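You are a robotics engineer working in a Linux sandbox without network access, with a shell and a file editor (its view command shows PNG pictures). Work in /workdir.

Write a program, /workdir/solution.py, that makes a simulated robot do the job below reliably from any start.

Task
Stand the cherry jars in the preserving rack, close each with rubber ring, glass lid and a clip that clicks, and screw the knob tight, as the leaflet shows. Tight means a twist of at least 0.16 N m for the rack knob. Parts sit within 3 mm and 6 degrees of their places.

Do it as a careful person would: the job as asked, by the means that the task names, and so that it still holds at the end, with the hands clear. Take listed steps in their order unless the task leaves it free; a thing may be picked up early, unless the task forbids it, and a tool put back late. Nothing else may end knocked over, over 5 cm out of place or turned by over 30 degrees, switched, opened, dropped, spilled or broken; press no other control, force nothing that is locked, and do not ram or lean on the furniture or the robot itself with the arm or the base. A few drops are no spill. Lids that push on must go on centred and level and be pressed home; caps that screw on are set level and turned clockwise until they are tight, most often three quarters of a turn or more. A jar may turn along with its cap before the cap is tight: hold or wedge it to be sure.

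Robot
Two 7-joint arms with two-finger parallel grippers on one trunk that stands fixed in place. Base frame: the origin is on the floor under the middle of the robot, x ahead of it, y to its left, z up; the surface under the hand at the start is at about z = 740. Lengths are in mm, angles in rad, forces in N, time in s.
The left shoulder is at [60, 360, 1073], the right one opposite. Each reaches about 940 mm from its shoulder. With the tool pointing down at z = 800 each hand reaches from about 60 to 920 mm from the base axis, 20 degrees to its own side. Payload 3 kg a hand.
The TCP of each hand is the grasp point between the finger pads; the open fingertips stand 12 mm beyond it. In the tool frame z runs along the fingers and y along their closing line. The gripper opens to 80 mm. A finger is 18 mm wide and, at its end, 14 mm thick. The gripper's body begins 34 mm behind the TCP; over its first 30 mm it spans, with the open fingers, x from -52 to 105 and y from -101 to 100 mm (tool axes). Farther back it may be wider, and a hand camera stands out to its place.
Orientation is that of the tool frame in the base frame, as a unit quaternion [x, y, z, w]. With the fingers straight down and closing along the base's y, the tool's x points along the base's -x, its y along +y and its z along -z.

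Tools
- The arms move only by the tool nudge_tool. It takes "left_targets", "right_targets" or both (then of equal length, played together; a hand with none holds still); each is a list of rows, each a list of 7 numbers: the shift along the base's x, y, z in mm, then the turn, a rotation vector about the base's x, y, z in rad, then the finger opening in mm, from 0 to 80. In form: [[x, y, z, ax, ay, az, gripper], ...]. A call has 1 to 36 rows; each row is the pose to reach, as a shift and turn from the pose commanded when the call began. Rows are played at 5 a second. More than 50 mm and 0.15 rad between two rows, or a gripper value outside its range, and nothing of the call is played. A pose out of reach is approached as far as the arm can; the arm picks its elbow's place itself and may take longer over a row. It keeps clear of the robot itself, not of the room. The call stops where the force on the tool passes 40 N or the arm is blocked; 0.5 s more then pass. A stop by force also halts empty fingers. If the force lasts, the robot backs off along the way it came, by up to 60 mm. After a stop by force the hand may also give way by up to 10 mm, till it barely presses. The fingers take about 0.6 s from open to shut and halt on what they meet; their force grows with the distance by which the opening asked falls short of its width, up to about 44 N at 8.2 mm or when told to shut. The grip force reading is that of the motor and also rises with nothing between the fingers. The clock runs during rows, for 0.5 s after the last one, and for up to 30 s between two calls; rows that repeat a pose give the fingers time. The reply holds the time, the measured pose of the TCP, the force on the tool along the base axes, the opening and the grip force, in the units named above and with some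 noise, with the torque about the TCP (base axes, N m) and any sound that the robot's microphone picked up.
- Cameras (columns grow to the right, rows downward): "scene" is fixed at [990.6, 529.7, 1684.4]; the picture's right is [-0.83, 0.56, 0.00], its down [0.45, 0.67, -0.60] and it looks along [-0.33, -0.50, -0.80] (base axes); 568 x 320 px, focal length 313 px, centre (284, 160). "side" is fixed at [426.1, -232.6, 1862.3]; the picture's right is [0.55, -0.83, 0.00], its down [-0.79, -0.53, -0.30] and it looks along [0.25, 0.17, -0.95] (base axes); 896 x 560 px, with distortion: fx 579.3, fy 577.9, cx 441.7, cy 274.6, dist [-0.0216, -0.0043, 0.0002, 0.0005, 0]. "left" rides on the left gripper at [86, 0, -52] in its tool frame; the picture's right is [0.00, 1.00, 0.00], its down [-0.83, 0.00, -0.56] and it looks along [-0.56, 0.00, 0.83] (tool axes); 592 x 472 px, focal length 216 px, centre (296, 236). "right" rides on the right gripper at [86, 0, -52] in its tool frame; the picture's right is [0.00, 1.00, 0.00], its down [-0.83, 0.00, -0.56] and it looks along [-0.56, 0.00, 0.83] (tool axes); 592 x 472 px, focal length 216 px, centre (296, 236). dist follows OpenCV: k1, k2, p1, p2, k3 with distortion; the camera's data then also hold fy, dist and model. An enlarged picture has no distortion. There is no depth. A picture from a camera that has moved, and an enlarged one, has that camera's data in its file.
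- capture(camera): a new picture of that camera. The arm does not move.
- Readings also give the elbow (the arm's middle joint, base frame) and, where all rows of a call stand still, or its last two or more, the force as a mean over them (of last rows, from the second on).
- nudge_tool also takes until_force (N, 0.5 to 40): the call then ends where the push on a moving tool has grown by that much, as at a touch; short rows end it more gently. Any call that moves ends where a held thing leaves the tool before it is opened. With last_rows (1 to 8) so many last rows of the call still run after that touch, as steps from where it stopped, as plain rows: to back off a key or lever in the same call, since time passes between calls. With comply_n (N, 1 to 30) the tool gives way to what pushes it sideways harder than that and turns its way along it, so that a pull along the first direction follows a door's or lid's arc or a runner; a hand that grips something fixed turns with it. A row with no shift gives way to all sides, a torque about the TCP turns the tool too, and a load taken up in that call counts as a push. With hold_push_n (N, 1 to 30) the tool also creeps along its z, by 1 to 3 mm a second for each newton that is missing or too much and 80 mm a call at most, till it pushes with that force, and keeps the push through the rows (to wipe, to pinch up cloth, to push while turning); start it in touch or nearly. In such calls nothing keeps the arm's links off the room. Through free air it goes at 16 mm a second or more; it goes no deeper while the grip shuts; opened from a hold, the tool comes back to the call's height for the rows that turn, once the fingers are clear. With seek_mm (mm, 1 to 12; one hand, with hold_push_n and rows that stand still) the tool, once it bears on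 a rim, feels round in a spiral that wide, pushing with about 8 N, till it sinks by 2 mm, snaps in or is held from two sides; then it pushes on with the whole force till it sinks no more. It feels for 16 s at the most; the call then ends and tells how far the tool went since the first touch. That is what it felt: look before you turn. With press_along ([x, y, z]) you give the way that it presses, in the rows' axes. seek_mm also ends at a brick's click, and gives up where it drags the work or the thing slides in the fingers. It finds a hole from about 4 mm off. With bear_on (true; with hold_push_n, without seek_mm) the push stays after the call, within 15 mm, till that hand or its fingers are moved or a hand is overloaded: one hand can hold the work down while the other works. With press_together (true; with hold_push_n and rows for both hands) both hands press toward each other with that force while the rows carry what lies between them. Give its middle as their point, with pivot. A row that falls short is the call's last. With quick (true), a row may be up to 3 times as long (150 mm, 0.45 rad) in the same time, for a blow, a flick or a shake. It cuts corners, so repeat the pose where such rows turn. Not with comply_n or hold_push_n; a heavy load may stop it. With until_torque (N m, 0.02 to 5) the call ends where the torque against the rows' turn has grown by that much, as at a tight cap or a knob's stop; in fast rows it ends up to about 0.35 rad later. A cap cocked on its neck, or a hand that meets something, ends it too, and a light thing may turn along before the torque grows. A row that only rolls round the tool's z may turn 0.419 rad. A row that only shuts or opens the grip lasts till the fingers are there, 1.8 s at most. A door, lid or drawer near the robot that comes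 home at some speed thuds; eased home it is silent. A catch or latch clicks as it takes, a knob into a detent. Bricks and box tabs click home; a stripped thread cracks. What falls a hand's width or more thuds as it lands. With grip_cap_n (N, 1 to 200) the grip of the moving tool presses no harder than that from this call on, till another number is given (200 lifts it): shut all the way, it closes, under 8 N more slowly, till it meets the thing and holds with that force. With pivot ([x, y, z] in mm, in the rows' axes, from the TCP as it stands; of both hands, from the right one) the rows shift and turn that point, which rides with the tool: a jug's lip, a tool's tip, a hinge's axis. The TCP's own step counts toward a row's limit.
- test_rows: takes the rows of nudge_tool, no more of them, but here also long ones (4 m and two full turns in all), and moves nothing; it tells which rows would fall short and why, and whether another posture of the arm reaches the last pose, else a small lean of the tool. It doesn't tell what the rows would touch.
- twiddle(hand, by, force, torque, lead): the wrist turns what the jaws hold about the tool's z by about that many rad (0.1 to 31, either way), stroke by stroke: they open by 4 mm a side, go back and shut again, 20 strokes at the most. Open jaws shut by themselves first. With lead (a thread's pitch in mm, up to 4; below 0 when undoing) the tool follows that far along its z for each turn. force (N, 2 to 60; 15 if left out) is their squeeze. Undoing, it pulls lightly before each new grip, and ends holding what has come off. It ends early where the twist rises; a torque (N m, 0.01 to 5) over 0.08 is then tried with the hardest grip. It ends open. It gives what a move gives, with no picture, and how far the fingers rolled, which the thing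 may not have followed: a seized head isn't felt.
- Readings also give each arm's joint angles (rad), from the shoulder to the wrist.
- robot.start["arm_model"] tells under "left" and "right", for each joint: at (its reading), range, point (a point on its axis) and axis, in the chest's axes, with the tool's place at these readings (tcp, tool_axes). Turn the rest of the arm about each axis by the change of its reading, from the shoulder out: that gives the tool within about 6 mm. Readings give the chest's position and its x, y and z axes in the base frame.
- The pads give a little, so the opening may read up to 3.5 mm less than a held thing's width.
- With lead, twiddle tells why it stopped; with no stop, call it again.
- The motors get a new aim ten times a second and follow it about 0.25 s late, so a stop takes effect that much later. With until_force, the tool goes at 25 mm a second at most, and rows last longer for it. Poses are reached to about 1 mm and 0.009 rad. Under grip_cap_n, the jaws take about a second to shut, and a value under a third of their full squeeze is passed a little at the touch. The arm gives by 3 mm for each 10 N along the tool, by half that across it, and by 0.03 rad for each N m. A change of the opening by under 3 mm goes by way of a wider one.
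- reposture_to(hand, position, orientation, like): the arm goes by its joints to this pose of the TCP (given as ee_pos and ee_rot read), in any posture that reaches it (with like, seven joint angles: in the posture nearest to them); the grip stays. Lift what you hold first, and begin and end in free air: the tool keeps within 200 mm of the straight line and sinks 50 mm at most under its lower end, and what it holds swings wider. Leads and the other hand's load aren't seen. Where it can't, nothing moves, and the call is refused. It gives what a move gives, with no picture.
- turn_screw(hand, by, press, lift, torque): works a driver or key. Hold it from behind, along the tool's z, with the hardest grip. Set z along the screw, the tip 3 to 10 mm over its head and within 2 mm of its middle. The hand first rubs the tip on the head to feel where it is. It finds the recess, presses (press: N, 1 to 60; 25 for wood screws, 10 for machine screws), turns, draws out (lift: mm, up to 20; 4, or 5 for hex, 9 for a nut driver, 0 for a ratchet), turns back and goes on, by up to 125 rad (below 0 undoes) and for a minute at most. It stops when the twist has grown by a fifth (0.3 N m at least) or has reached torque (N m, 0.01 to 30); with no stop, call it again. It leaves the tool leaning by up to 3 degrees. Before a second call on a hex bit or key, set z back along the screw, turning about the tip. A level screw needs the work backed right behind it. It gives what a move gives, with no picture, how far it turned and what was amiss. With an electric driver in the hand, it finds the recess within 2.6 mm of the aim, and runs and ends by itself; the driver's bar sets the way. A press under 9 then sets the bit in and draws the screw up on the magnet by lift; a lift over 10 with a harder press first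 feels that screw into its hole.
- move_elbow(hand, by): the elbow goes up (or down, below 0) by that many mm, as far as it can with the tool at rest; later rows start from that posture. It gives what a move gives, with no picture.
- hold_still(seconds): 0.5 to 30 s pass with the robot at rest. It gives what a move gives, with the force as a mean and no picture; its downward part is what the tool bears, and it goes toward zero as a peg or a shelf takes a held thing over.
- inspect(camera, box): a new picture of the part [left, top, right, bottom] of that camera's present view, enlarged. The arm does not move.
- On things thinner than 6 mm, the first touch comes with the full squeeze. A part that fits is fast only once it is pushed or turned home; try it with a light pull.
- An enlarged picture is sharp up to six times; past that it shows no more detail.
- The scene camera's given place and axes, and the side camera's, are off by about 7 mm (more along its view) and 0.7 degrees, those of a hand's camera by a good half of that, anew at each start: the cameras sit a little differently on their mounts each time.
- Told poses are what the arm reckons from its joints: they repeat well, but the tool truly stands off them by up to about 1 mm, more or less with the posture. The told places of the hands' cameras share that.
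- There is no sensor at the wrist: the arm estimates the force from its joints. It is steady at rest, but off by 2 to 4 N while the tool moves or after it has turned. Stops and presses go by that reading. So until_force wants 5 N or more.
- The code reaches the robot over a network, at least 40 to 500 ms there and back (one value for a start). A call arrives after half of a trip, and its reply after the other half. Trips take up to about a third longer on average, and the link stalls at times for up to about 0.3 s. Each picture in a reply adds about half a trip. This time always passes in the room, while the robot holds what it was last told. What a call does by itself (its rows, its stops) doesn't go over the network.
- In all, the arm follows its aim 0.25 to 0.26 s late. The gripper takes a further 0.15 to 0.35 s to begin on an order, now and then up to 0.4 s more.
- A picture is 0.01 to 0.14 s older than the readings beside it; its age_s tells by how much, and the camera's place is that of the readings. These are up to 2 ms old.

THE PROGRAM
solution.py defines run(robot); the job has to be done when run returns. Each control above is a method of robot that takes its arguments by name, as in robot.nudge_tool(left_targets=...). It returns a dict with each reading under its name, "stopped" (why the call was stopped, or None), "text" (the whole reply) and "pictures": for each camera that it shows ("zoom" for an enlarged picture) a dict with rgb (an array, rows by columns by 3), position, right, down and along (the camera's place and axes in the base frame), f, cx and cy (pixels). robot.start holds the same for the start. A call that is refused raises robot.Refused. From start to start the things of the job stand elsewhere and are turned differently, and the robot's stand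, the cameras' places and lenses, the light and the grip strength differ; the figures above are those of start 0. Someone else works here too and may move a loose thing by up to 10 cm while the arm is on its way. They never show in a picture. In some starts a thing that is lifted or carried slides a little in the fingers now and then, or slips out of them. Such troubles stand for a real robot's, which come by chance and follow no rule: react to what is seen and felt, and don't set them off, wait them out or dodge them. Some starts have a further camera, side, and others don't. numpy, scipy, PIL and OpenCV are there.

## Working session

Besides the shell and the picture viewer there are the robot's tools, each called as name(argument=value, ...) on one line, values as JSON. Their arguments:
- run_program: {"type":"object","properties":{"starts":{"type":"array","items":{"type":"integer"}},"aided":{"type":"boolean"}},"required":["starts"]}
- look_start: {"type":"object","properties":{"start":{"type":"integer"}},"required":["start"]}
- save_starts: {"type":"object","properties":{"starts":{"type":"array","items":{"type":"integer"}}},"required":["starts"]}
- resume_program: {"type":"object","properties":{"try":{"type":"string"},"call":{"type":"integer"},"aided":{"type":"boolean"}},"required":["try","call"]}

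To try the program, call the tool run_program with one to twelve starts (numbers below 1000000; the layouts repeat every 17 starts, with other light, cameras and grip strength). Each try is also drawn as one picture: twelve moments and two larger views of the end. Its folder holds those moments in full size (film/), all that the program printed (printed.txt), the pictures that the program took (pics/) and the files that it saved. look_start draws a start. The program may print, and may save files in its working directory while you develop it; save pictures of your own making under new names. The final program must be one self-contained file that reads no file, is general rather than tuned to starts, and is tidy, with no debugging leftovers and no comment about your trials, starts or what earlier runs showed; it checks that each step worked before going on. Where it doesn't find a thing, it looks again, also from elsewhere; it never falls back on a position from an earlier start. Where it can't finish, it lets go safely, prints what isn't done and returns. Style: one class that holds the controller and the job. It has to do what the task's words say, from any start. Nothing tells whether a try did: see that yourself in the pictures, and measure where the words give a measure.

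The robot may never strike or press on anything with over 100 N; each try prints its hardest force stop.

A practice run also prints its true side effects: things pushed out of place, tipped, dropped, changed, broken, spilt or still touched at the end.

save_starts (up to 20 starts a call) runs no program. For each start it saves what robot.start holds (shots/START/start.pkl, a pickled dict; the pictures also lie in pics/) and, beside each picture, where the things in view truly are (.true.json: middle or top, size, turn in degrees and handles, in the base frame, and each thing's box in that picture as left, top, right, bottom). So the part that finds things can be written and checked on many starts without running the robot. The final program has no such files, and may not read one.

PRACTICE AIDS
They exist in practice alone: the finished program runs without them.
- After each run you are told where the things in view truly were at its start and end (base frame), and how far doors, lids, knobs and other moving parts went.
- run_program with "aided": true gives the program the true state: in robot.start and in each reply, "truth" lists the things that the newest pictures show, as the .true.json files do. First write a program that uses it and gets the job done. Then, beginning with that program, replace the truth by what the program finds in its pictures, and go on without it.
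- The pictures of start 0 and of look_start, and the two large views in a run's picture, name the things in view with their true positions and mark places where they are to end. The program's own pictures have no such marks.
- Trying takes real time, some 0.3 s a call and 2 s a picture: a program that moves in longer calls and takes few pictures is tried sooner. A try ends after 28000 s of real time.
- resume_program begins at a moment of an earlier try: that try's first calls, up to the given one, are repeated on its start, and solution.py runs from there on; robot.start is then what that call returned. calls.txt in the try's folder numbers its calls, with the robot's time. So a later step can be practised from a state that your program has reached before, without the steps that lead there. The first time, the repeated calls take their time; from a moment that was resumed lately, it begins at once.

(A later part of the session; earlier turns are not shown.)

```bash
cd /workdir/dev; wc -l head.py job.py core.py hooks.py; cat head.py
```

```text
   535 head.py
   697 job.py
  1232 core.py
    63 hooks.py
  2527 total
"""Stands four cherry jars in the preserving rack, closes them and screws the knob tight.

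Lengths are in mm and angles in rad. A pose is a 4 x 4 matrix. A part's own frame has its origin
under the middle of its foot and z up; a clip's x runs along it, a ring's x toward its tab.
"""
import itertools
import math
from functools import partial
from types import SimpleNamespace as Record

import cv2
import numpy as np
from numpy.linalg import inv, norm
from scipy.ndimage import gaussian_filter1d
from scipy.spatial.transform import Rotation

TABLE = 740.0
TABLE_HALF = np.array([359.0, 649.0])
RAILS = 16.0                      # height of the rails on which the rings lie
CLEAR = TABLE + 175               # nothing but the leaflet stands this high
REACH = 708.0                     # from the shoulder to the wrist
SIDES = {'left': 1, 'right': -1}
STATIONS = ((540, 430), (680, 230), (520, 40))
STEPS = ('jar', 'ring', 'lid', 'clip', 'knob')
STACK = (0, 85, 85, 91, 108)      # height of what stands on a seat after each step
FULL = [4, 4, 4, 4]
FAINT = 0.03                      # contrast per pixel of an edge that counts half

# tips: height above the part's foot of the fingertips in the grip; match: how well its outline must fit a picture
# seated, home, rim: heights above the table of its foot in place, of its foot or the fingertips once it cannot
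# miss that place, and of the edge that it must pass on the way
PARTS = {
    'jar': Record(radius=28, height=81, tips=42.5, width=51, opening=70, force=30, match=0.4, seated=4, home=10, rim=17),
    'ring': Record(radius=28, height=3, tips=-1, width=54.5, opening=70, force=15, match=0.55, seated=76, home=78.4, rim=85),
    'lid': Record(radius=28, height=12, tips=1.5, width=55, opening=70, force=20, match=0.5, seated=79, home=82, rim=85),
    'clip': Record(radius=33, height=42, tips=32.5, width=13, opening=28, force=40, match=0.42, seated=64.5, home=76, rim=91),
    'knob': Record(radius=17, height=42, tips=19, width=32.5, opening=52, force=30, match=0.42, seated=134.5, home=148, rim=147),
    'rack': Record(radius=100, height=147, tips=112, width=9, opening=40, force=40, match=0.38),
}
# A part on its side is a kind of its own, with its origin under its middle and its x toward its top.
# To be stood up it is gripped at x = ahead, with the tool at the pitch lean.
LYING = {
    'lying jar': Record(standing='jar', radius=48, height=54, tips=18, ahead=10, lean=-0.39, match=0.36),
    'lying clip': Record(standing='clip', radius=39, height=12.2, tips=1.5, ahead=24, lean=-0.39),
    'lying knob': Record(standing='knob', radius=26, height=32.4, tips=9, ahead=12, lean=-0.48),
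}
PARTS.update({kind: Record(**{**vars(PARTS[part.standing]), **vars(part)}) for kind, part in LYING.items()})


# ---------------------------------------------------------------------------------------- poses

def pose(position=(0, 0, 0), turn=(0, 0, 0)):
    matrix = np.eye(4)
    matrix[:3, :3] = Rotation.from_rotvec(turn).as_matrix()
    matrix[:3, 3] = position
    return matrix


def upright(x, y, z, yaw=0.0):
    return pose((x, y, z), (0, 0, yaw))


def hand_pose(x, y, z, yaw=0.0, pitch=0.0):
    """The tool pointing down; a pitch below 0 leans it back toward its camera."""
    return upright(x, y, z, yaw) @ pose(turn=(0, np.pi + pitch, 0))


def raised(matrix, by):
    return pose((0, 0, by)) @ matrix


def moved(matrix, points):
    return np.asarray(points, float) @ matrix[:3, :3].T + matrix[:3, 3]


def turn_of(matrix):
    return Rotation.from_matrix(matrix[:3, :3]).as_rotvec()


def yaw_of(matrix):
    return math.atan2(-matrix[0, 1], matrix[1, 1])


def tilt_of(matrix):
    return math.acos(min(1.0, abs(matrix[2, 2])))


def apart(a, b):
    return norm(a[:2, 3] - b[:2, 3])


def angle_between(a, b):
    return norm(turn_of(inv(a) @ b))


def wrapped(angle, period=2 * np.pi):
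    return (angle + period / 2) % period - period / 2


def on_rails(place):
    return place[2, 3] > TABLE + RAILS / 2


def shoulder(hand):
    return np.array([60.0, 360 * SIDES[hand], 1073])


def arm_of(hand, tool):
    """The line from the wrist to the shoulder, and the direction across the plane in which the arm bends."""
    back = shoulder(hand) - moved(tool, (0, 0, -207))
    across = np.cross(back, tool[:3, 2]) / norm(np.cross(back, tool[:3, 2]))
    return back - 88 * np.cross(tool[:3, 2], across), across


def bearing(hand, tool):
    x, y, _ = tool[:3, 3] - shoulder(hand)
    return math.atan2(y, x)


def twist(hand, tool):
    """The tool's yaw against the arm's direction, counted so that it never passes the wrist's stop."""
    middle = -0.8 * SIDES[hand]
    return middle + wrapped(yaw_of(tool) - bearing(hand, tool) - middle)


def swing(hand, a, b):
    """How far the tool turns about the vertical on its way from a to b."""
    return twist(hand, b) + bearing(hand, b) - twist(hand, a) - bearing(hand, a)


def between(hand, a, b, share):
    """The tool's pose on its way from a to b."""
    first, last = (upright(*matrix[:3, 3], yaw_of(matrix)) for matrix in (a, b))
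    lean = inv(first) @ a
    frame = upright(*(a[:3, 3] + share * (b[:3, 3] - a[:3, 3])), yaw_of(a) + share * swing(hand, a, b))
    return frame @ pose(turn=share * turn_of(inv(last) @ b @ inv(lean))) @ lean


def changed(place, change, pivot):
    """A pose after a shift and a turn in the axes of pivot, which is given in the pose's own frame."""
    return place @ pivot @ pose(change[:3], change[3:]) @ inv(pivot)


# ---------------------------------------------------------------------------------------- shapes

def box(x, y, z):
    return np.array(list(itertools.product(x, y, z)), float)


def circle(radius, z, corners=48):
    angle = (np.arange(corners) + 0.5) * 2 * np.pi / corners
    return np.stack([radius * np.cos(angle), radius * np.sin(angle), np.full(corners, z)], 1)


def band(inner, outer, z):
    """Points that fill a flat ring."""
    points = patch((-outer, outer), (-outer, outer), z)
    radius = norm(points[:, :2], axis=1)
    return points[(radius >= inner) & (radius <= outer)]


def patch(x, y, z, step=1.5):
    """Points that fill a flat rectangle."""
    return box(np.arange(x[0], x[1] + 0.1, step), np.arange(y[0], y[1] + 0.1, step), [z])


def toppled(kind):
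    """The pose of a part's own frame in the frame that it has when it lies."""
    part = PARTS[kind]
    return pose((-PARTS[part.standing].height / 2, 0, part.height / 2), (0, np.pi / 2, 0)) @ upright(0, 0, 0, np.pi / 2)


def forms_of(kind):
    """The kinds as which a part may be found: standing and, if it can topple, lying."""
    standing = LYING[kind].standing if kind in LYING else kind
    return [standing] + [form for form, part in LYING.items() if part.standing == standing]


def hull_of(kind):
    part = PARTS[kind]
    if kind in LYING:
        return moved(toppled(kind), hull_of(part.standing))
    if kind == 'clip':
        return box((-33, -11, 11, 33), (-6, 6), (0, part.height))
    if kind == 'knob':
        return np.vstack([circle(9, 0, 16), circle(part.radius, 20, 16), circle(part.radius, part.height, 16)])
    return np.vstack([circle(part.radius, 0, 16), circle(part.radius, part.height, 16)])


def finger_points(opening):
    depths = np.vstack([box((-9, 9), (0, 7, 15), (-5, 12)), box((-10, 10), (14, 28), [-22])])
    return np.vstack([(depths + [0, opening / 2, 0]) * [1, side, 1] for side in (-1, 1)])


SEATS = circle(65, 0, 4)
TABLE_TOP = box(*zip(-TABLE_HALF, TABLE_HALF), [0])[[0, 1, 3, 2]]
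LEAFLET = np.vstack([box((-3, 208), (-216, 216), [0]), box([102], (-216, 216), [294])])
LEAFLET_SLOPE = 0.36
HAND_BODY = np.vstack([patch((-21, 21), (-101, 102), -34, 10.5), patch((-52, -28), (-16, 16), -48, 8), patch((33, 105), (-24, 24), -42, 12),
                       box((-30, 30), (-101, 101), [-90]), *[circle(55, z, 16) for z in (-110, -190, -260)]])
FOREARM = box((0, 75, 150), (-85, 0, 85), [0])    # middles of balls that cover the wrist and the forearm's end


# An outline is a list of edge points with their directions, in the part's frame, as seen from an eye.

def line(a, b):
    a, b = np.array(a, float), np.array(b, float)
    count = max(1, round(norm(b - a)))
    share = (np.arange(count)[:, None] + 0.5) / count
    return np.hstack([a + share * (b - a), np.tile((b - a) / norm(b - a), (count, 1))])


def chain(corners):
    return np.vstack([line(a, b) for a, b in zip(corners, corners[1:])])


def loop(corners):
    return chain([*corners, corners[0]])


def arc(eye, radius, z, side=1):
    """The half of a circle that is near the eye (side 1) or far from it (side -1)."""
    edges = loop(circle(radius, z))
    return edges[side * edges[:, :2] @ eye[:2] >= 0.15 * radius * norm(eye[:2])]


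def silhouette(eye, *rings):
    """The outline of the convex body around some points."""
    corners = np.vstack(rings)
    rays = corners - eye
    flat = Rotation.align_vectors([[0, 0, 1]], [rays.mean(0)])[0].apply(rays)
    return loop(corners[cv2.convexHull((flat[:, :2] / flat[:, 2:]).astype(np.float32), returnPoints=False)[:, 0]])


def finger_outline(eye, view):
    edges = []
    for side in (-1, 1):
        y = lambda depth: side * (view.opening / 2 + depth)
        edges += [line((8.56, y(9.63), 8), (8.56, y(9.63), -3.8)), line((8.56, y(14.65), 7), (8.56, y(14.65), -3.8)),
                  line((7, y(3), 12), (7, y(12.6), 12)), line((-8.56, y(2.5), -4.84), (-8.56, y(8.1), -4.84))]
    return np.vstack(edges)


def table_outline(eye, view):
    return loop(TABLE_TOP)[::6]


def jar_outline(eye, view):
    return np.vstack([silhouette(eye, circle(22.7, 3), circle(22.7, 64.8), circle(18, 69.8)),
                      silhouette(eye, circle(23, 0), circle(26, 3), circle(26, 66.7)),
                      silhouette(eye, circle(27.9, 66.7), circle(27.9, 72)),
                      silhouette(eye, circle(21.4, 72), circle(21.4, 77.8), circle(19.6, 80.9)),
                      arc(eye, 22.7, 64.8), loop(circle(18, 69.8)), loop(circle(18.4, 80.9))])


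def ring_outline(eye, view):
    return np.vstack([silhouette(eye, circle(27.25, 0), circle(27.8, 0.55), circle(27.8, 2.4), circle(27.25, 2.95)),
                      arc(eye, 21.9, 2.95), arc(eye, 22, 0, -1)])


def lid_outline(eye, view):
    return silhouette(eye, circle(27.55, 0), circle(27.9, 0.35), circle(27.9, 10.8), circle(26.9, 11.75))


def clip_outline(eye, view):
    half = [(7.75, 42.2), (7.75, 27.8), (12.9, 27.8), (30.45, 32.1), (30.45, 6.5), (33.2, 0)]
    shape = [(-x, z) for x, z in half[::-1]] + half
    return np.vstack([chain([(x, y, z) for x, z in shape]) for y in (-6.1, 6.1)]
                     + [line((x, -6.1, z), (x, 6.1, z)) for x, z in shape if z > 30])


def knob_outline(eye, view):
    head = silhouette(eye, circle(9.9, 14, 8), circle(17.2, 19.1, 8), circle(17.2, 35.6, 8), circle(12.35, 41.6, 8))
    top, foot = loop(circle(12.35, 41.6, 8)), silhouette(eye, circle(9, 0), circle(9, 12))
    passing = foot[:, :2] + (eye[:2] - foot[:, :2]) * (19.1 - foot[:, 2:3]) / max(eye[2], 20)
    return np.vstack([head, top[:len(top) * (eye[2] > 45)], foot[(foot[:, 2] < 12) & (norm(passing, axis=1) > 17.2)]])


def stud_outline(eye, view):
    return np.vstack([silhouette(eye, circle(8, 130), circle(8, 134)), arc(eye, 8, 134), loop(circle(3, 146)),
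                      silhouette(eye, circle(3.95, 134), circle(3.95, 145), circle(3, 146))])


def collar_outline(eye, view):
    return np.vstack([silhouette(eye, circle(30.2, 4), circle(30.2, 16.8)), arc(eye, 28.8, 16.8), arc(eye, 26.5, 4, -1)])


def rack_outline(eye, view):
    return np.vstack([silhouette(eye, circle(100, 0), circle(100, 4))]
                     + [collar_outline(eye - seat, view) + [*seat, 0, 0, 0] for seat in SEATS])


def lying_outline(kind, eye, view):
    frame = toppled(kind)
    edges = OUTLINES[LYING[kind].standing](moved(inv(frame), eye), view)
    return np.hstack([moved(frame, edges[:, :3]), edges[:, 3:] @ frame[:3, :3].T])


OUTLINES = {'jar': jar_outline, 'ring': ring_outline, 'lid': lid_outline, 'clip': clip_outline, 'knob': knob_outline,
            'rack': rack_outline, 'stud': stud_outline, **{kind: partial(lying_outline, kind) for kind in LYING}}


# A pattern is a colour, points that have it, points beside them that lack it, and the turns to try in degrees.

def clip_points(y):
    return [patch((-30, -9), y, 30), patch((9, 30), y, 30), patch((-6, 6), y, 42), patch((-30, -30), y, 14), patch((30, 30), y, 14)]


def leaflet_points(y):
    return [patch((LEAFLET_SLOPE * z - 3, LEAFLET_SLOPE * z + 3), y, z, 3) for z in (20, 80, 140, 200)]


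PATTERNS = {
    'leaflet': ('grey', leaflet_points((-205, 205)) + [patch((3, 12), (-205, 205), 0, 3)],
                leaflet_points((-260, -220)) + leaflet_points((220, 260)) + [patch((-12, -3), (-205, 205), 0, 3)], range(-20, 21, 2)),
    'rack': ('grey', [band(70, 98, 4)], [band(103, 120, 4)], [0]),
    'jar': ('cherry', [band(0, 21, z) for z in (10, 35, 60)], [band(32, 42, z) for z in (10, 60)], [0]),
    'ring': ('rubber', [band(22.5, 27, 2)], [band(0, 18, 2), band(31, 36, 2)], [0]),
    'lid': ('green', [band(0, 26, 8)], [band(32, 40, 8)], [0]),
    'clip': ('steel', clip_points((-3, 3)), clip_points((-16, -12)) + clip_points((12, 16))
             + [patch((-46, -40), (-6, 6), 30), patch((40, 46), (-6, 6), 30)], range(0, 180, 10)),
    'knob': ('brown', [band(0, 14, z) for z in (22, 38)], [band(23, 32, 30)], [0]),
    'lying jar': ('cherry', [patch((-34, 26), (-19, 19), 27)], [band(48, 58, 27), patch((-30, 30), (32, 40), 27), patch((-30, 30), (-40, -32), 27)],
                  range(0, 360, 20)),
    'lying clip': ('steel', [patch((-20, 10), (y, y), 6) for y in (-30, 30)] + [patch((9, 9), (-30, 30), 6), patch((12, 21), (-7, 7), 6, 4.5)],
                   [patch((-20, -2), (-20, 20), 6, 3), band(42, 48, 6)], range(0, 360, 15)),
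    'lying knob': ('brown', [patch((-2, 18), (-13, 13), 16), patch((-18, -2), (-7, 7), 16)], [band(29, 38, 16)], range(0, 360, 20)),
}


# ---------------------------------------------------------------------------------------- pictures

def project(view, points, place=np.eye(4)):
    seen = moved(inv(view.camera) @ place, points)
    return view.centre + view.f * seen[..., :2] / np.maximum(seen[..., 2:], 1.0)


def sample(image, pixels):
    return cv2.remap(image, np.clip(pixels, -9e3, 9e3).astype(np.float32), None, cv2.INTER_LINEAR)


def covered(view, points, place):
    """The part of the picture that a convex body covers."""
    corners = np.clip(project(view, points, place), -9e3, 9e3).astype(np.int32)
    return cv2.fillConvexPoly(np.zeros_like(view.clear), cv2.convexHull(corners), 1.0)


def hide(view, points, place):
    view.clear *= 1 - covered(view, points, place)


def hide_gripper(view):
    hide(view, box((-22, 22), (-101, 101), (-60, -33)), view.tool)
    for side in (-1, 1):
        y = lambda *depths: [side * (view.opening / 2 + depth) for depth in depths]
        hide(view, box((-9, 9), y(0, 15.3), (-6, 12.5)), view.tool)
        hide(view, np.vstack([box((-10, 10), y(7, 18), [-4]), box((-10, 10), y(12, 29), (-34, -20))]), view.tool)


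def chroma(rgb):
    logs = np.log(rgb.astype(np.float32) + 8)
    return logs[..., ::2] - logs[..., 1:2]


def develop(view, wood):
    """Adds what edges are found in, and how much each pixel looks like each material, given the table's colour."""
    r, g, b = cv2.split(view.rgb.astype(np.float32))
    light = (r + g + b) / 3
    channels = np.dstack([light, 2 * (r - math.exp(wood[0]) * g), 2 * (b - math.exp(wood[1]) * g)])
    view.contrast = channels / (cv2.GaussianBlur(light, (0, 0), 12) + 30)[..., None]
    red, blue = cv2.split(chroma(cv2.GaussianBlur(view.rgb, (0, 0), 0.6)) - wood)
    ramp = lambda value, none, full: np.clip((value - none) / (full - none), 0, 1).astype(np.float32)
    around = cv2.medianBlur(view.rgb, 35)
    brighter = np.log((light + 20) / (around.mean(2) + 20))
    unlike = np.maximum(brighter, -0.45 * brighter) + 1.5 * norm(chroma(view.rgb) - chroma(around), axis=2)
    view.colours = {
        'steel': ramp(unlike, 0.15, 0.5) * ramp(red + blue, -0.3, -0.2) * ramp(red, 0.4, 0.25),
        'green': ramp(red + blue, -0.1, -0.28),
        'grey': ramp(blue - red, 0.02, 0.32) * ramp(red + blue, -0.25, -0.15) * ramp(red, 0.06, 0),
        'cherry': ramp(red + 2 * blue, 0.25, 0.6) * ramp(red, 0.05, 0.2) * ramp(blue, -0.05, 0.08) * ramp(g, 85, 55),
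        'rubber': ramp(red, 0.25, 0.7) * ramp(r, 45, 90),
        'brown': np.sqrt(ramp(red - 0.5 * blue, 0.1, 0.8)) * ramp(red - 3 * blue, -0.1, 0.1) * ramp(red, 1.1, 0.8),
    }


def search(views, kind, low, high, count, foot=0.0):
    """The places (score, pose) in an area where the pictures best show a kind of thing."""
    colour, inside, outside, turns = PATTERNS[kind]
    inside, outside = np.vstack(inside), np.vstack(outside)
    points = np.vstack([inside, outside])
    weights = np.r_[np.full(len(inside), 1 / len(inside)), np.full(len(outside), -1 / len(outside))]
    size = norm(points[:, :2], axis=1).max()
    cell = 3.0 if size < 150 else 6.0
    rim = int(size / cell) + 2
    x, y = np.meshgrid(*[np.arange(a - rim * cell, b + rim * cell, cell) for a, b in zip(low, high)], indexing='ij')
    scores = np.zeros((len(turns), *x.shape))
    for z in np.unique(points[:, 2]):
        spots, total, trust = np.dstack([x, y, np.full_like(x, TABLE + foot + z)]), 0.0, 1e-6
        for view in views:
            pixels, rays = project(view, spots), spots - view.camera[:3, 3]
            weight = sample(view.clear, pixels) * (rays[..., 2] / norm(rays, axis=2)) ** 4
            total, trust = total + weight * sample(view.colours[colour], pixels), trust + weight
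        layer, level = (total / trust).astype(np.float32), points[:, 2] == z
        for score, turn in zip(scores, turns):
            cells = np.round(moved(upright(0, 0, 0, math.radians(turn)), points[level])[:, :2] / cell).astype(int) + rim
            kernel = np.zeros((2 * rim + 1,) * 2, np.float32)
            np.add.at(kernel, tuple(cells.T), weights[level])
            score += cv2.filter2D(layer, -1, kernel)
    x, y, score, best = (values[rim:-rim, rim:-rim] for values in (x, y, scores.max(0), scores.argmax(0)))
    found = []
    while len(found) < count and score.max() > 0.07:
        at = np.unravel_index(score.argmax(), score.shape)
        found.append((float(score[at]), upright(x[at], y[at], TABLE + foot, math.radians(turns[best[at]]))))
        score[np.hypot(x - x[at], y - y[at]) < max(45, 0.8 * size)] = 0
    return found


def edge_pixels(view, edges, place, pivot):
    """Where the edge points show, their normals there, and how a change of the pose shifts them."""
    pixels = project(view, edges[:, :3], place)
    along = project(view, edges[:, :3] + 0.1 * edges[:, 3:], place) - pixels
    normals = along[:, ::-1] * [-1, 1] / np.maximum(norm(along, axis=1, keepdims=True), 1e-9)
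    slopes = [project(view, edges[:, :3], changed(place, step, pivot)) - pixels for step in np.eye(6) / 1000]
    return pixels, normals, 1000 * np.stack(slopes, -1)


def scan(views, outline, place, pivot, reach, count):
    """The changes of the pose within reach that lay the most edge points on edges, the grid's steps and their size in pixels."""
    outlines = [outline(moved(inv(place), view.camera[:3, 3]), view) for view in views]
    outlines = [edges[::len(edges) // 300 + 1] for edges in outlines]
    sights = [edge_pixels(view, edges, place, pivot) for view, edges in zip(views, outlines)]
    speed = np.max([np.median(norm(slopes, axis=1), axis=0) for _, _, slopes in sights], 0)
    grain = 2.0
    while np.prod(2 * np.round(reach * speed / grain) + 1) > 12000:
        grain *= 1.2
    counts = np.round(reach * speed / grain).astype(int)
    steps = reach / np.maximum(counts, 1)
    cells = np.stack(np.meshgrid(*[np.arange(-n, n + 1) for n in counts]), -1).reshape(-1, 6)
    grid = cells * steps
    turns, score = Rotation.from_rotvec(grid[:, 3:]).as_matrix(), np.zeros(len(grid))
    for view, edges, (_, normals, _) in zip(views, outlines, sights):
        smooth = cv2.GaussianBlur(view.contrast, (0, 0), 1.3)
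        gx, gy = (cv2.Sobel(smooth, -1, dx, 1 - dx, scale=1 / 8) for dx in (1, 0))
        sector = np.round(np.arctan2(normals[:, 1], normals[:, 0]) * 12 / np.pi).astype(int) % 12
        for k in np.unique(sector):
            c, s = math.cos(k * np.pi / 12), math.sin(k * np.pi / 12)
            strength = np.maximum(norm(c * gx + s * gy, axis=2) - 1.5 * norm(c * gy - s * gx, axis=2), 0)
            strength = cv2.dilate(strength / (strength + FAINT) * view.clear, np.ones((2 * int(grain / 2) + 1,) * 2))
            points = moved(inv(pivot), edges[sector == k, :3]) @ turns.transpose(0, 2, 1) + grid[:, None, :3]
            score += sample(cv2.GaussianBlur(strength, (0, 0), grain / 3), project(view, points, place @ pivot)).sum(1)
    changes = []
    while len(changes) < count and score.max() >= 0:
        changes.append(grid[score.argmax()])
        score[np.abs(cells - cells[score.argmax()]).max(1) <= 3] = -1
    return changes, steps, grain


def nearest_edges(view, pixels, normals, width):
    """For each point, how far along its normal the likeliest edge lies, and how much that edge counts."""
    offsets = np.arange(-12, 12.1, 0.5)
    across = pixels[:, None] + offsets[:, None] * normals[:, None]
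    profile = np.mean([sample(view.contrast, across + k * normals[:, None, ::-1] * [-1, 1]) for k in range(-2, 3)], 0)
    slope = 2 * norm(gaussian_filter1d(profile, 2.0, axis=1, order=1), axis=2)
    before, here, after = slope[:, :-2], slope[:, 1:-1], slope[:, 2:]
    merit = (here > before) * (here >= after) * here / (here + FAINT) / (1 + (offsets[1:-1] / width) ** 2)
    best = np.arange(len(merit)), merit.argmax(1)
    bend = np.maximum(2 * here[best] - before[best] - after[best], 1e-6)
    gap = offsets[1:-1][best[1]] + 0.25 * np.clip((after[best] - before[best]) / bend, -1, 1)
    return gap, merit[best] / (1 + (gap / width) ** 2)


def refine(views, outline, place, pivot, spread, change):
    """Draws an outline onto the nearest edges. Returns how well it then matches (0 to 1) and the change of the pose."""
    prior = 20 / np.maximum(spread, 1e-6) ** 2
    for width in (6, 4, 3, 2, 2, 2, 2, 2):
        at = changed(place, change, pivot)
        matrix, pull, weights = np.diag(prior), -prior * change, []
        for view in views:
            pixels, normals, slopes = edge_pixels(view, outline(moved(inv(at), view.camera[:3, 3]), view), at, pivot)
            seen = sample(view.clear, pixels[None])[0] > 0.99
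            gap, weight = nearest_edges(view, pixels, normals, width)
            rows = np.einsum('ni,nij->nj', normals, slopes)
            matrix += rows.T @ (rows * (weight * seen)[:, None])
            pull += rows.T @ (weight * seen * gap)
            weights.extend(weight[seen])
        change = change + np.linalg.solve(matrix, pull)
    return float(sum(weights) / max(len(weights), 45 * len(views))), change


def fit(views, outline, place, spread, pivot=np.eye(4), tries=6):
    """How well (0 to 1) and at which pose near place an outline matches the pictures.

    spread is how far the pose may be off along and about the axes of pivot.
    """
    spread = np.array(spread, float)
    changes, steps, grain = scan(views, outline, place, pivot, spread, tries)
    if grain > 5:
        changes = [change + scan(views, outline, changed(place, change, pivot), pivot, np.minimum(1.5 * steps, spread), 1)[0][0]
                   for change in changes]
    results = [refine(views, outline, place, pivot, spread, change) for change in changes + [np.zeros(6)] * (tries > 1)]
    match, change = max(results, key=lambda result: result[0] - 0.03 * norm(result[1] / (spread + 1e-6)))
    return match, changed(place, change, pivot)


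def recognise(views, kinds, place):
    """The best (match, pose, kind) for a part on the table near a place. In doubt it is taken to be turned like that place."""
    found = []
    for kind in kinds:
        middle, roll = pose((0, 0, PARTS[kind].height / 2)), 0.4 * (kind == 'lying knob')
        rough = [fit(views, OUTLINES[kind], upright(*place[:2, 3], TABLE, yaw), (18, 18, 0, roll, 0, 0.27), middle, tries=1)
                 for yaw in yaw_of(place) + np.radians(range(0, 360, 30))]
        for _, start in rough[:1] + sorted(rough[1:], key=lambda item: -item[0])[:2]:
            match, at = fit(views, OUTLINES[kind], start, (4, 4, 0.5, roll, 0, 0.1), middle, tries=3)
            found.append((match, upright(*(at @ middle)[:2, 3], TABLE, math.atan2(at[1, 0], at[0, 0])), kind))
    return max(found, key=lambda item: item[0] + 0.05 * (angle_between(item[1], place) < 0.3))


def nearest(views, place, count):
    return sorted(views, key=lambda view: apart(view.camera, place))[:count]


def toward_tab(view, place):
    """A ring's pose, turned so that its x points to the tab: the one short stretch outside the ring that has its colour."""
    ring, outside = (sample(view.rgb, project(view, circle(radius, 3, 180), place)[None])[0] for radius in (25, 32.5))
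    unlike = norm(chroma(outside) - chroma(ring), axis=1) + 0.5 * np.abs(np.log((outside.mean(1) + 20) / (ring.mean(1) + 20)))
    unlike = gaussian_filter1d(np.minimum(unlike, 0.5), 2, mode='wrap')
    x, y, _ = circle(1, 0, 180)[np.argmax(np.minimum(np.roll(unlike, 9), np.roll(unlike, -9)) - 2 * unlike)]
    return place @ upright(0, 0, 0, math.atan2(y, x))


def camera_pose(picture):
    axes = np.array([picture['right'], picture['down'], picture['along']]).T
    return pose(picture['position'], Rotation.from_matrix(axes).as_rotvec())
```

```bash
cd /workdir/dev; sed -n 1,360p job.py
```

```text
# ---------------------------------------------------------------------------------------- the job

def least_effort(ways):
    return min((effort for effort, _ in ways), default=math.inf)


class Canner:
    """Moves the two hands, finds the parts with the hand cameras and does the leaflet's steps.

    A step that goes wrong raises RuntimeError; the hand then frees itself, the table is looked over again
    and the step is repeated.
    """

    def __init__(self, robot):
        self.robot, self.reading = robot, robot.start
        self.aim = {hand: self.tool(hand) for hand in SIDES}
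        self.opening = {hand: 80.0 for hand in SIDES}
        self.told_mount = {hand: inv(self.tool(hand)) @ camera_pose(robot.start['pictures'][hand]) for hand in SIDES}
        self.mount = dict(self.told_mount)
        self.wood = {hand: np.array([0.2, -0.3], np.float32) for hand in SIDES}
        self.hand = 'left'            # the hand at work; the other one is parked
        self.load = None              # what that hand holds: its kind and its pose in the tool's frame
        self.table = self.leaflet = self.rack = None
        self.board = []               # places along the rails of the rings' board
        self.loose = {kind: [] for kind in (*STEPS, *LYING)}
        self.layers = [0, 0, 0, 0]    # how many of the steps are done at each seat
        self.tight = False
        self.goal = None              # the tool pose that the present step is after
        self.failed = []              # such poses of steps that went wrong
        self.doubted = []             # kinds and places of parts that seemed to be there but could not be taken

    # ------------------------------------------------------------------ moving

    def tool(self, hand=None):
        hand = hand or self.hand
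        return pose(self.reading[hand + '_ee_pos'], Rotation.from_quat(self.reading[hand + '_ee_rot']).as_rotvec())

    def width(self):
        return self.reading[self.hand + '_grip_width']

    def nudge(self, rows, **options):
        """Plays rows with the working hand. Tells whether they ran to their end."""
        self.reading = self.robot.nudge_tool(**{self.hand + '_targets': [[float(v) for v in row] for row in rows]}, **options)
        if self.reading['stopped']:
            self.aim[self.hand] = self.tool()
        return not self.reading['stopped']

    def move(self, target, step=45.0, guard=None):
        """Goes straight to a pose, or as far as a touch of guard newtons. Tells whether it got there."""
        hand, start = self.hand, self.aim[self.hand]
        turn = swing(hand, start, target)
        turn = abs(turn) + angle_between(upright(0, 0, 0, turn) @ start, target)
        count = math.ceil(max(norm(target[:3, 3] - start[:3, 3]) / step, turn / 0.13, 1))
        if count > 20:
            return self.move(between(hand, start, target, 0.5), step, guard) and self.move(target, step, guard)
        way = [between(hand, start, target, (i + 1) / count) for i in range(count)] + [target]
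        if not self.nudge([[*(at[:3, 3] - start[:3, 3]), *turn_of(at @ inv(start)), self.opening[hand]] for at in way],
                          **({'until_force': guard} if guard else {})):
            return False
        # Small misses are mostly play in the joints, so only half of one is carried into the next move.
        reached = self.tool()
        miss = norm(reached[:3, 3] - target[:3, 3]) + 100 * angle_between(target, reached)
        self.aim[hand] = between(hand, target, reached, 0.5) if miss < 5.5 else reached
        return miss < 13

    def go(self, target, step=45.0, guard=None):
        if not self.move(target, step, guard):
            raise RuntimeError(f"the {self.hand} hand did not get to its goal: {self.reading['stopped'] or 'out of reach'}")

    def grip(self, opening, force=None):
        self.opening[self.hand] = opening
        return self.nudge([[0, 0, 0, 0, 0, 0, opening]] * 2, **({'grip_cap_n': force} if force else {}))

    def bulk(self):
        """Points on the hand and its load, in the tool's frame."""
        held = [moved(self.load.place, hull_of(self.load.kind))] if self.load else []
        return np.vstack([HAND_BODY, finger_points(80), *held])

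    def above(self, tool):
        """The pose over this one at which the hand and its load pass over the parts."""
        return raised(tool, max(0.0, CLEAR - moved(tool, self.bulk())[:, 2].min()))

    def rise(self):
        for _ in range(6):
            if self.above(self.tool())[2, 3] < self.tool()[2, 3] + 6:
                return
            if not self.move(self.above(self.aim[self.hand]), 30) and self.reading['stopped']:
                break
        raise RuntimeError(f"the {self.hand} hand did not get clear: {self.reading['stopped'] or 'out of reach'}")

    def travel(self, target):
        """Goes up and across to above a pose; nearer to the robot if the straight way meets the leaflet or is out of reach."""
        self.rise()
        start, end, bulk = self.aim[self.hand], self.above(target), self.bulk()
        for back in (0, 60, 120, 180, 240):
            turns = [pose((-np.clip(at[0, 3] - 450, 0, back), 0, 0)) @ at for at in (start, end)]
            way = [between(self.hand, *turns, share) for share in np.linspace(0, 1, 25)]
            clear = self.leaflet is None or min(self.leaflet_gap(moved(at, bulk)) for at in way) > 20
            if clear and max(norm(arm_of(self.hand, at)[0]) for at in way) < REACH:
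                break
        for at in (turns if back else []) + [end]:
            self.go(at, 35 if self.load else 45)

    def wound_up(self):
        """Whether the arm's first and third joints have drifted against each other, which costs reach and accuracy."""
        angles = self.reading[self.hand + '_joint angles']
        return abs(angles[0] - angles[2]) > 1.2

    def park(self):
        hand = self.hand
        self.travel(hand_pose(450, 560 * SIDES[hand], 1150))
        if self.wound_up():
            self.reading = self.robot.reposture_to(hand=hand, position=self.reading[hand + '_ee_pos'], orientation=self.reading[hand + '_ee_rot'],
                                                   like=self.robot.start[hand + '_joint angles'])
            self.aim[hand] = self.tool()

    def use(self, hand):
        if hand != self.hand or self.wound_up():
            self.park()
            self.hand = hand

    # ------------------------------------------------------------------ looking

    def look(self, points=None):
        """A picture from the working hand's camera, enlarged around some points if they are given."""
        if points is None:
            picture = self.robot.capture(camera=self.hand)['pictures'][self.hand]
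        else:
            whole = self.robot.start['pictures'][self.hand]
            size = np.array(whole['rgb'].shape[1::-1])
            lens = Record(camera=self.tool() @ self.mount[self.hand], f=whole['f'], centre=np.array([whole['cx'], whole['cy']]))
            pixels = np.clip(project(lens, points), 0, size)
            half = size / 2 * np.clip(((np.ptp(pixels, axis=0) + 8) / size).max(), 0.17, 0.98)
            middle = np.clip((pixels.min(0) + pixels.max(0)) / 2, half, size - half)
            picture = self.robot.inspect(camera=self.hand, box=[int(v) for v in (*(middle - half), *(middle + half))])['pictures']['zoom']
        tool = camera_pose(picture) @ inv(self.told_mount[self.hand])
        view = Record(rgb=picture['rgb'], f=picture['f'], centre=np.array([picture['cx'], picture['cy']]) - 0.5, tool=tool,
                      camera=tool @ self.mount[self.hand], opening=self.width(), clear=np.zeros(picture['rgb'].shape[:2], np.float32))
        view.clear[4:-4, 4:-4] = 1
        develop(view, self.wood[self.hand])
        return view

    def look_at(self, kind, place, margin):
        view = self.look(np.vstack([moved(place, hull_of(kind)) + shift for shift in circle(margin, 0, 4)]))
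        hide_gripper(view)
        return view

    def calibrate(self):
        """Finds where the camera truly sits on the hand from how it shows the fingers."""
        views = []
        for opening in (14, 70):
            self.grip(opening)
            views.append(self.look(moved(self.tool(), box((-15, 15), (-opening / 2 - 28, opening / 2 + 28), (-12, 22)))))
            views[-1].camera, views[-1].opening = self.mount[self.hand], opening
        _, fingers = fit(views, finger_outline, np.eye(4), (15, 15, 15, 0, 0, 0))
        match, fingers = fit(views, finger_outline, fingers, (1, 1, 1, 0.008, 0.008, 0.008), tries=1)
        if match < 0.45:
            raise RuntimeError(f'the {self.hand} camera does not show the fingers')
        self.mount[self.hand] = inv(fingers) @ self.mount[self.hand]

    def overview(self, hand, shift):
        """Pictures of the table from high above, developed with the table's colour as they show it."""
        self.use(hand)
        views, spots, shades = [], patch((480, 900), (-450, 450), TABLE, 8), []
        for x, y in STATIONS:
            self.travel(hand_pose(x + shift[0], y * SIDES[hand] + shift[1], 1150, 0, 0.2))
            if self.mount[hand] is self.told_mount[hand]:
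                self.calibrate()
            views.append(self.look())
            hide_gripper(views[-1])
            pixels = project(views[-1], spots)[None]
            shades.append(chroma(sample(views[-1].rgb, pixels))[sample(views[-1].clear, pixels) > 0.99])
        self.wood[hand] = np.median(np.vstack(shades), 0)
        for view in views:
            develop(view, self.wood[hand])
        return views

    def survey(self, attempt):
        """Finds the table, the leaflet, the rack and the loose parts. Each attempt looks from other places."""
        shift = (0, 0) if attempt == 0 else 45 * np.array([math.cos(2.4 * attempt), math.sin(2.4 * attempt)])
        hands = sorted(SIDES, key=lambda hand: hand != self.hand)
        self.map_table([view for hand in hands for view in self.overview(hand, shift)], disturbed=attempt > 0)

    def map_table(self, views, disturbed):
        def best(kind, low, high):
            found = search(views, kind, low, high, 1)
            if not found:
                raise RuntimeError(f'the {kind} is not in sight')
            return found[0][1]

        self.leaflet = best('leaflet', (600, -450), (1150, 450))
        for view in views:
            hide(view, LEAFLET * [1, 1.06, 1], self.leaflet)
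        self.table = fit(views, table_outline, upright(760, 0, TABLE), (220, 220, 0, 0, 0, 0))[1]
        low, high = self.table[:2, 3] - TABLE_HALF + 25, self.table[:2, 3] + TABLE_HALF - 25
        self.find_rack(views, best('rack', low, high))
        for view in views:
            view.clear *= covered(view, 0.98 * TABLE_TOP, self.table)
            hide(view, np.vstack([circle(102, 0), circle(102 if any(self.layers) else 50, 110 if any(self.layers) else 17)]), self.rack)
            hide(view, np.vstack([circle(9, 0), circle(9, 150)]), self.rack)
        self.find_parts(views, low, high, disturbed)

    def find_rack(self, views, near):
        views = nearest(views, near, 2)
        yaw = 0.0 if self.rack is None else yaw_of(self.rack)
        match, rack = max((fit(views, rack_outline, upright(*near[:3, 3], yaw + turn), (8, 8, 0, 0, 0, 0.14), tries=1)
                           for turn in np.radians(range(-37, 45, 15))), key=lambda item: item[0])
        if match < PARTS['rack'].match:
            raise RuntimeError('the rack is not in sight')
        self.rack = rack

    def find_parts(self, views, low, high, disturbed):
        """Notes the likeliest places in an area for as many parts as are still to be fitted. Disturbed ones may have toppled."""
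        self.loose, taken = {kind: [] for kind in self.loose}, [(self.rack, 100)]
        free = lambda place: self.leaflet_gap([place[:3, 3]]) > 20 and all(apart(place, other) > room for other, room in taken)
        for kind in ('lid', 'ring', 'jar', 'clip', 'knob'):
            wanted, found = len(self.open_seats(kind)), []
            forms = [(kind, RAILS)] * (kind == 'ring') + [(form, 0) for form in (forms_of(kind) if disturbed else [kind])]
            for form, foot in forms if wanted else ():
                for score, place in [item for item in search(views, form, low, high, 20, foot) if free(item[1])][:wanted + 5]:
                    near = nearest(views, place, 3)
                    match, place = fit(near, OUTLINES[form], place, (10, 12, 0, 0, 0, 0.2 * (form == 'clip' or form in LYING)), tries=2)
                    if match + 0.25 * score > PARTS[kind].match:
                        doubts = sum(other == form and apart(place, there) < 20 for other, there in self.doubted) + 0.1 * (form in LYING)
                        found.append((match + 0.25 * score - 0.2 * doubts, toward_tab(near[0], place) if kind == 'ring' else place, form))
            for _, place, form in sorted(found, key=lambda item: -item[0]):
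                if wanted and free(place):
                    self.loose[form].append(place)
                    taken.append((place, PARTS[kind].radius + 12))
                    wanted -= 1
        row = list(filter(on_rails, self.loose['ring']))
        if len(row) >= 2 and not self.board:
            along = np.linalg.svd([place[:2, 3] - row[0][:2, 3] for place in row])[2][0]
            self.board = [upright(*place[:3, 3], math.atan2(-along[0], along[1])) for place in row]

    def find_part(self, kind, place):
        """Measures a loose part from close by and puts its place right. Returns the kind that it proves to be."""
        view, form = self.look_at(kind, place, 16), kind
        if kind in LYING:
            match, found, form = recognise([view], forms_of(kind), place)
        else:
            match, found = fit([view], OUTLINES[kind], place, (12, 12, 2.5, 0, 0, {'clip': 0.25, 'knob': 0.4, 'rack': 0.05}.get(kind, 0)))
        if match < PARTS[form].match:
            self.doubted.append((kind, place))
            raise RuntimeError(f'the {kind} is not where it was seen')
        place[:] = toward_tab(view, found) if kind == 'ring' else found
        if form != kind:
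            self.forget(kind, place)
            self.loose[form].append(place)
        return form

    def forget(self, kind, place):
        if kind in self.loose:
            self.loose[kind] = [other for other in self.loose[kind] if other is not place]

    def measure_load(self):
        """Finds how the part sits in the fingers now, as it may have slid. Tells whether the picture showed that."""
        self.check_load()
        kind = self.load.kind
        view = self.look_at(kind, self.tool() @ self.load.place, 10)
        place = view.tool @ self.load.place
        pivot = inv(place) @ upright(*moved(view.tool, (0, 0, 6)), yaw_of(view.tool))
        spread = (4, 0.5, 8, 0.09, 0.15, 0.02) if kind in ('ring', 'lid') else (1, 0.5, 9, 0.005, 0.01, 0.02)
        match, found = fit([view], OUTLINES[kind], place, spread, pivot)
        if match >= PARTS[kind].match:
            self.load.place = inv(view.tool) @ found
        return match >= PARTS[kind].match

    def find_seat(self, kind, seat):
        """Measures the seat under the load, by the rack or by what is already there. Tells whether it is in sight."""
        below = STEPS[STEPS.index(kind) - 1] if kind in ('ring', 'lid', 'clip') else 'rack'
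        self.rack[2, 3] = TABLE
        place = self.rack if below == 'rack' else self.seat_pose(below, seat)
        if below == 'rack':
            view = self.look(moved(self.seat_pose(kind, seat), circle(85 if kind == 'jar' else 38, 0)))
            hide_gripper(view)
        else:
            view = self.look_at(below, place, 14)
        hide(view, hull_of(kind) * [1.05, 1.05, 1], view.tool @ self.load.place)
        spread = (9, 9, 0.5, 0, 0, 0.05) if kind == 'jar' else (9, 9, 2.5, 0, 0, 0)
        match, found = fit([view], OUTLINES['stud' if kind == 'knob' else below], place, spread)
        if match >= PARTS[below].match:
            self.rack = found @ inv(place) @ self.rack
        return match >= PARTS[below].match

    def find_fitted(self, kind, seat):
        """Lifts the empty hand off a seat and looks at the part there. Returns its pose, and whether that is its place."""
        part, place, yaw = PARTS[kind], self.seat_pose(kind, seat), yaw_of(self.aim[self.hand])
        expected = upright(*place[:3, 3], yaw + np.pi / 2)
        lean, turn = 0.16 * (kind in ('ring', 'lid')), {'clip': 0.15, 'knob': 0.4}.get(kind, 0)
        for height in (18, 45, 75):
            self.go(raised(self.hold_pose(kind, place, yaw), part.height - part.tips + height), guard=12)
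            view = self.look_at(kind, place, 14)
            for over in (0, 6, 12):
                match, found = fit([view], OUTLINES[kind], raised(expected, over), (6, 6, 4, lean, lean, turn))
                if match >= part.match + 0.08:
                    return found, apart(found, place) < 4.5 and found[2, 3] < place[2, 3] + 2.2 and tilt_of(found) < 0.06
        raise RuntimeError(f'the {kind} is not on its seat')

    # ------------------------------------------------------------------ planning

    def open_seats(self, kind):
        if kind == 'knob':
            return [] if self.tight else [0]
        return [seat for seat, layers in enumerate(self.layers) if layers <= STEPS.index(kind)]

    def seat_pose(self, kind, seat, rack=None):
        rack = self.rack if rack is None else rack
        return raised(rack if kind == 'knob' else rack @ pose(SEATS[seat]), PARTS[kind].seated)

    def pillars(self, without=None, layers=None, rack=None):
        """Upright cylinders (x, y, radius, top) around all things but one, with the rack as it is or as it might be."""
        rack, things = self.rack if rack is None else rack, [(place, 48, 0) for place in self.board]
        if rack is not without:
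            things += [(rack, 100, 17), (rack, 8, 147)]
            things += [(rack @ pose(seat), 30, STACK[count]) for seat, count in zip(SEATS, layers or self.layers)]
        for kind, places in self.loose.items():
            spots, radius = ([-23, 0, 23], 12) if kind == 'clip' else ([0], PARTS[kind].radius)
            things += [(place @ pose((x, 0, 0)), radius, PARTS[kind].height) for place in places for x in spots if place is not without]
        return np.array([(*place[:2, 3], radius, place[2, 3] + height) for place, radius, height in things]).reshape(-1, 4)

    def leaflet_gap(self, points):
        x, y, z = moved(inv(self.leaflet), points).T
        return np.max([LEAFLET_SLOPE * z - x, np.abs(y) - LEAFLET[:, 1].max(), z - LEAFLET[:, 2].max()], 0).min()

    def gap(self, points, pillars):
        beside = norm(points[:, None, :2] - pillars[:, :2], axis=2) - pillars[:, 2]
        return min(np.hypot(beside.clip(0), (points[:, 2:] - pillars[:, 3]).clip(0)).min(initial=999), self.leaflet_gap(points))

    def effort(self, hand, tool, opening, pillars, slack=0):
        """How awkward a pose is for a hand, or infinity if it is out of reach or too near something.

        The arm's reach and room are only estimates; slack is by how much a pose may strain them.
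        """
        arm, across = arm_of(hand, tool)
        stretch, out, turn = norm(arm), norm((moved(tool, (0, 0, -207)) - shoulder(hand))[:2]), twist(hand, tool)
        if stretch > REACH + slack or out < 280 or not -3.35 < turn * SIDES[hand] < 1.8:
            return math.inf
        body, forearm = moved(tool, HAND_BODY), shoulder(hand) - arm + FOREARM[:, :2] @ [arm / stretch, across]
        hand_gap, table_gap = self.gap(np.vstack([body, moved(tool, finger_points(opening))]), pillars), body[:, 2].min() - TABLE - 5
        arm_gap = min(self.gap(forearm, pillars), forearm[:, 2].min() - TABLE) - 52
        strain = max(0, stretch - REACH, (3 - arm_gap) / 1.5)
        if min(hand_gap, table_gap) < 3 or strain > slack:
            return math.inf
        failures = sum(apart(tool, other) < 25 and angle_between(tool, other) < 0.3 for other in self.failed)
        return (10 * turn ** 2 + 100 * tilt_of(tool) + 0.15 * sum(max(0, 22 - gap) ** 2 for gap in (min(hand_gap, arm_gap), table_gap))
                + 0.4 * max(0, stretch - 670) + 50 * strain + 40 * failures)

    def ranked(self, hand, tools, opening, pillars, slack=0):
        ways = [(self.effort(hand, tool, opening, pillars, slack), tool) for tool in tools]
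        return sorted((way for way in ways if way[0] < math.inf), key=lambda way: way[0])

    def hold_pose(self, kind, place, yaw, pitch=0.0):
        """The tool's pose when it grips an upright part, with the middle of the fingertips' pads on the part's axis."""
        height = PARTS[kind].tips + 6 * math.cos(pitch) + 7 * abs(math.sin(pitch))
        return hand_pose(*place[:2, 3], place[2, 3] + height, yaw, pitch) @ pose((0, 0, -6))

    def grasps(self, hand, kind, place, any_way=False, layers=None):
        """The ways (effort, tool pose) to grip a part: those from which it can be fitted or stood up, or any way at all."""
        yaw, pillars, pitches = yaw_of(place), self.pillars(place, layers), (0,)
```

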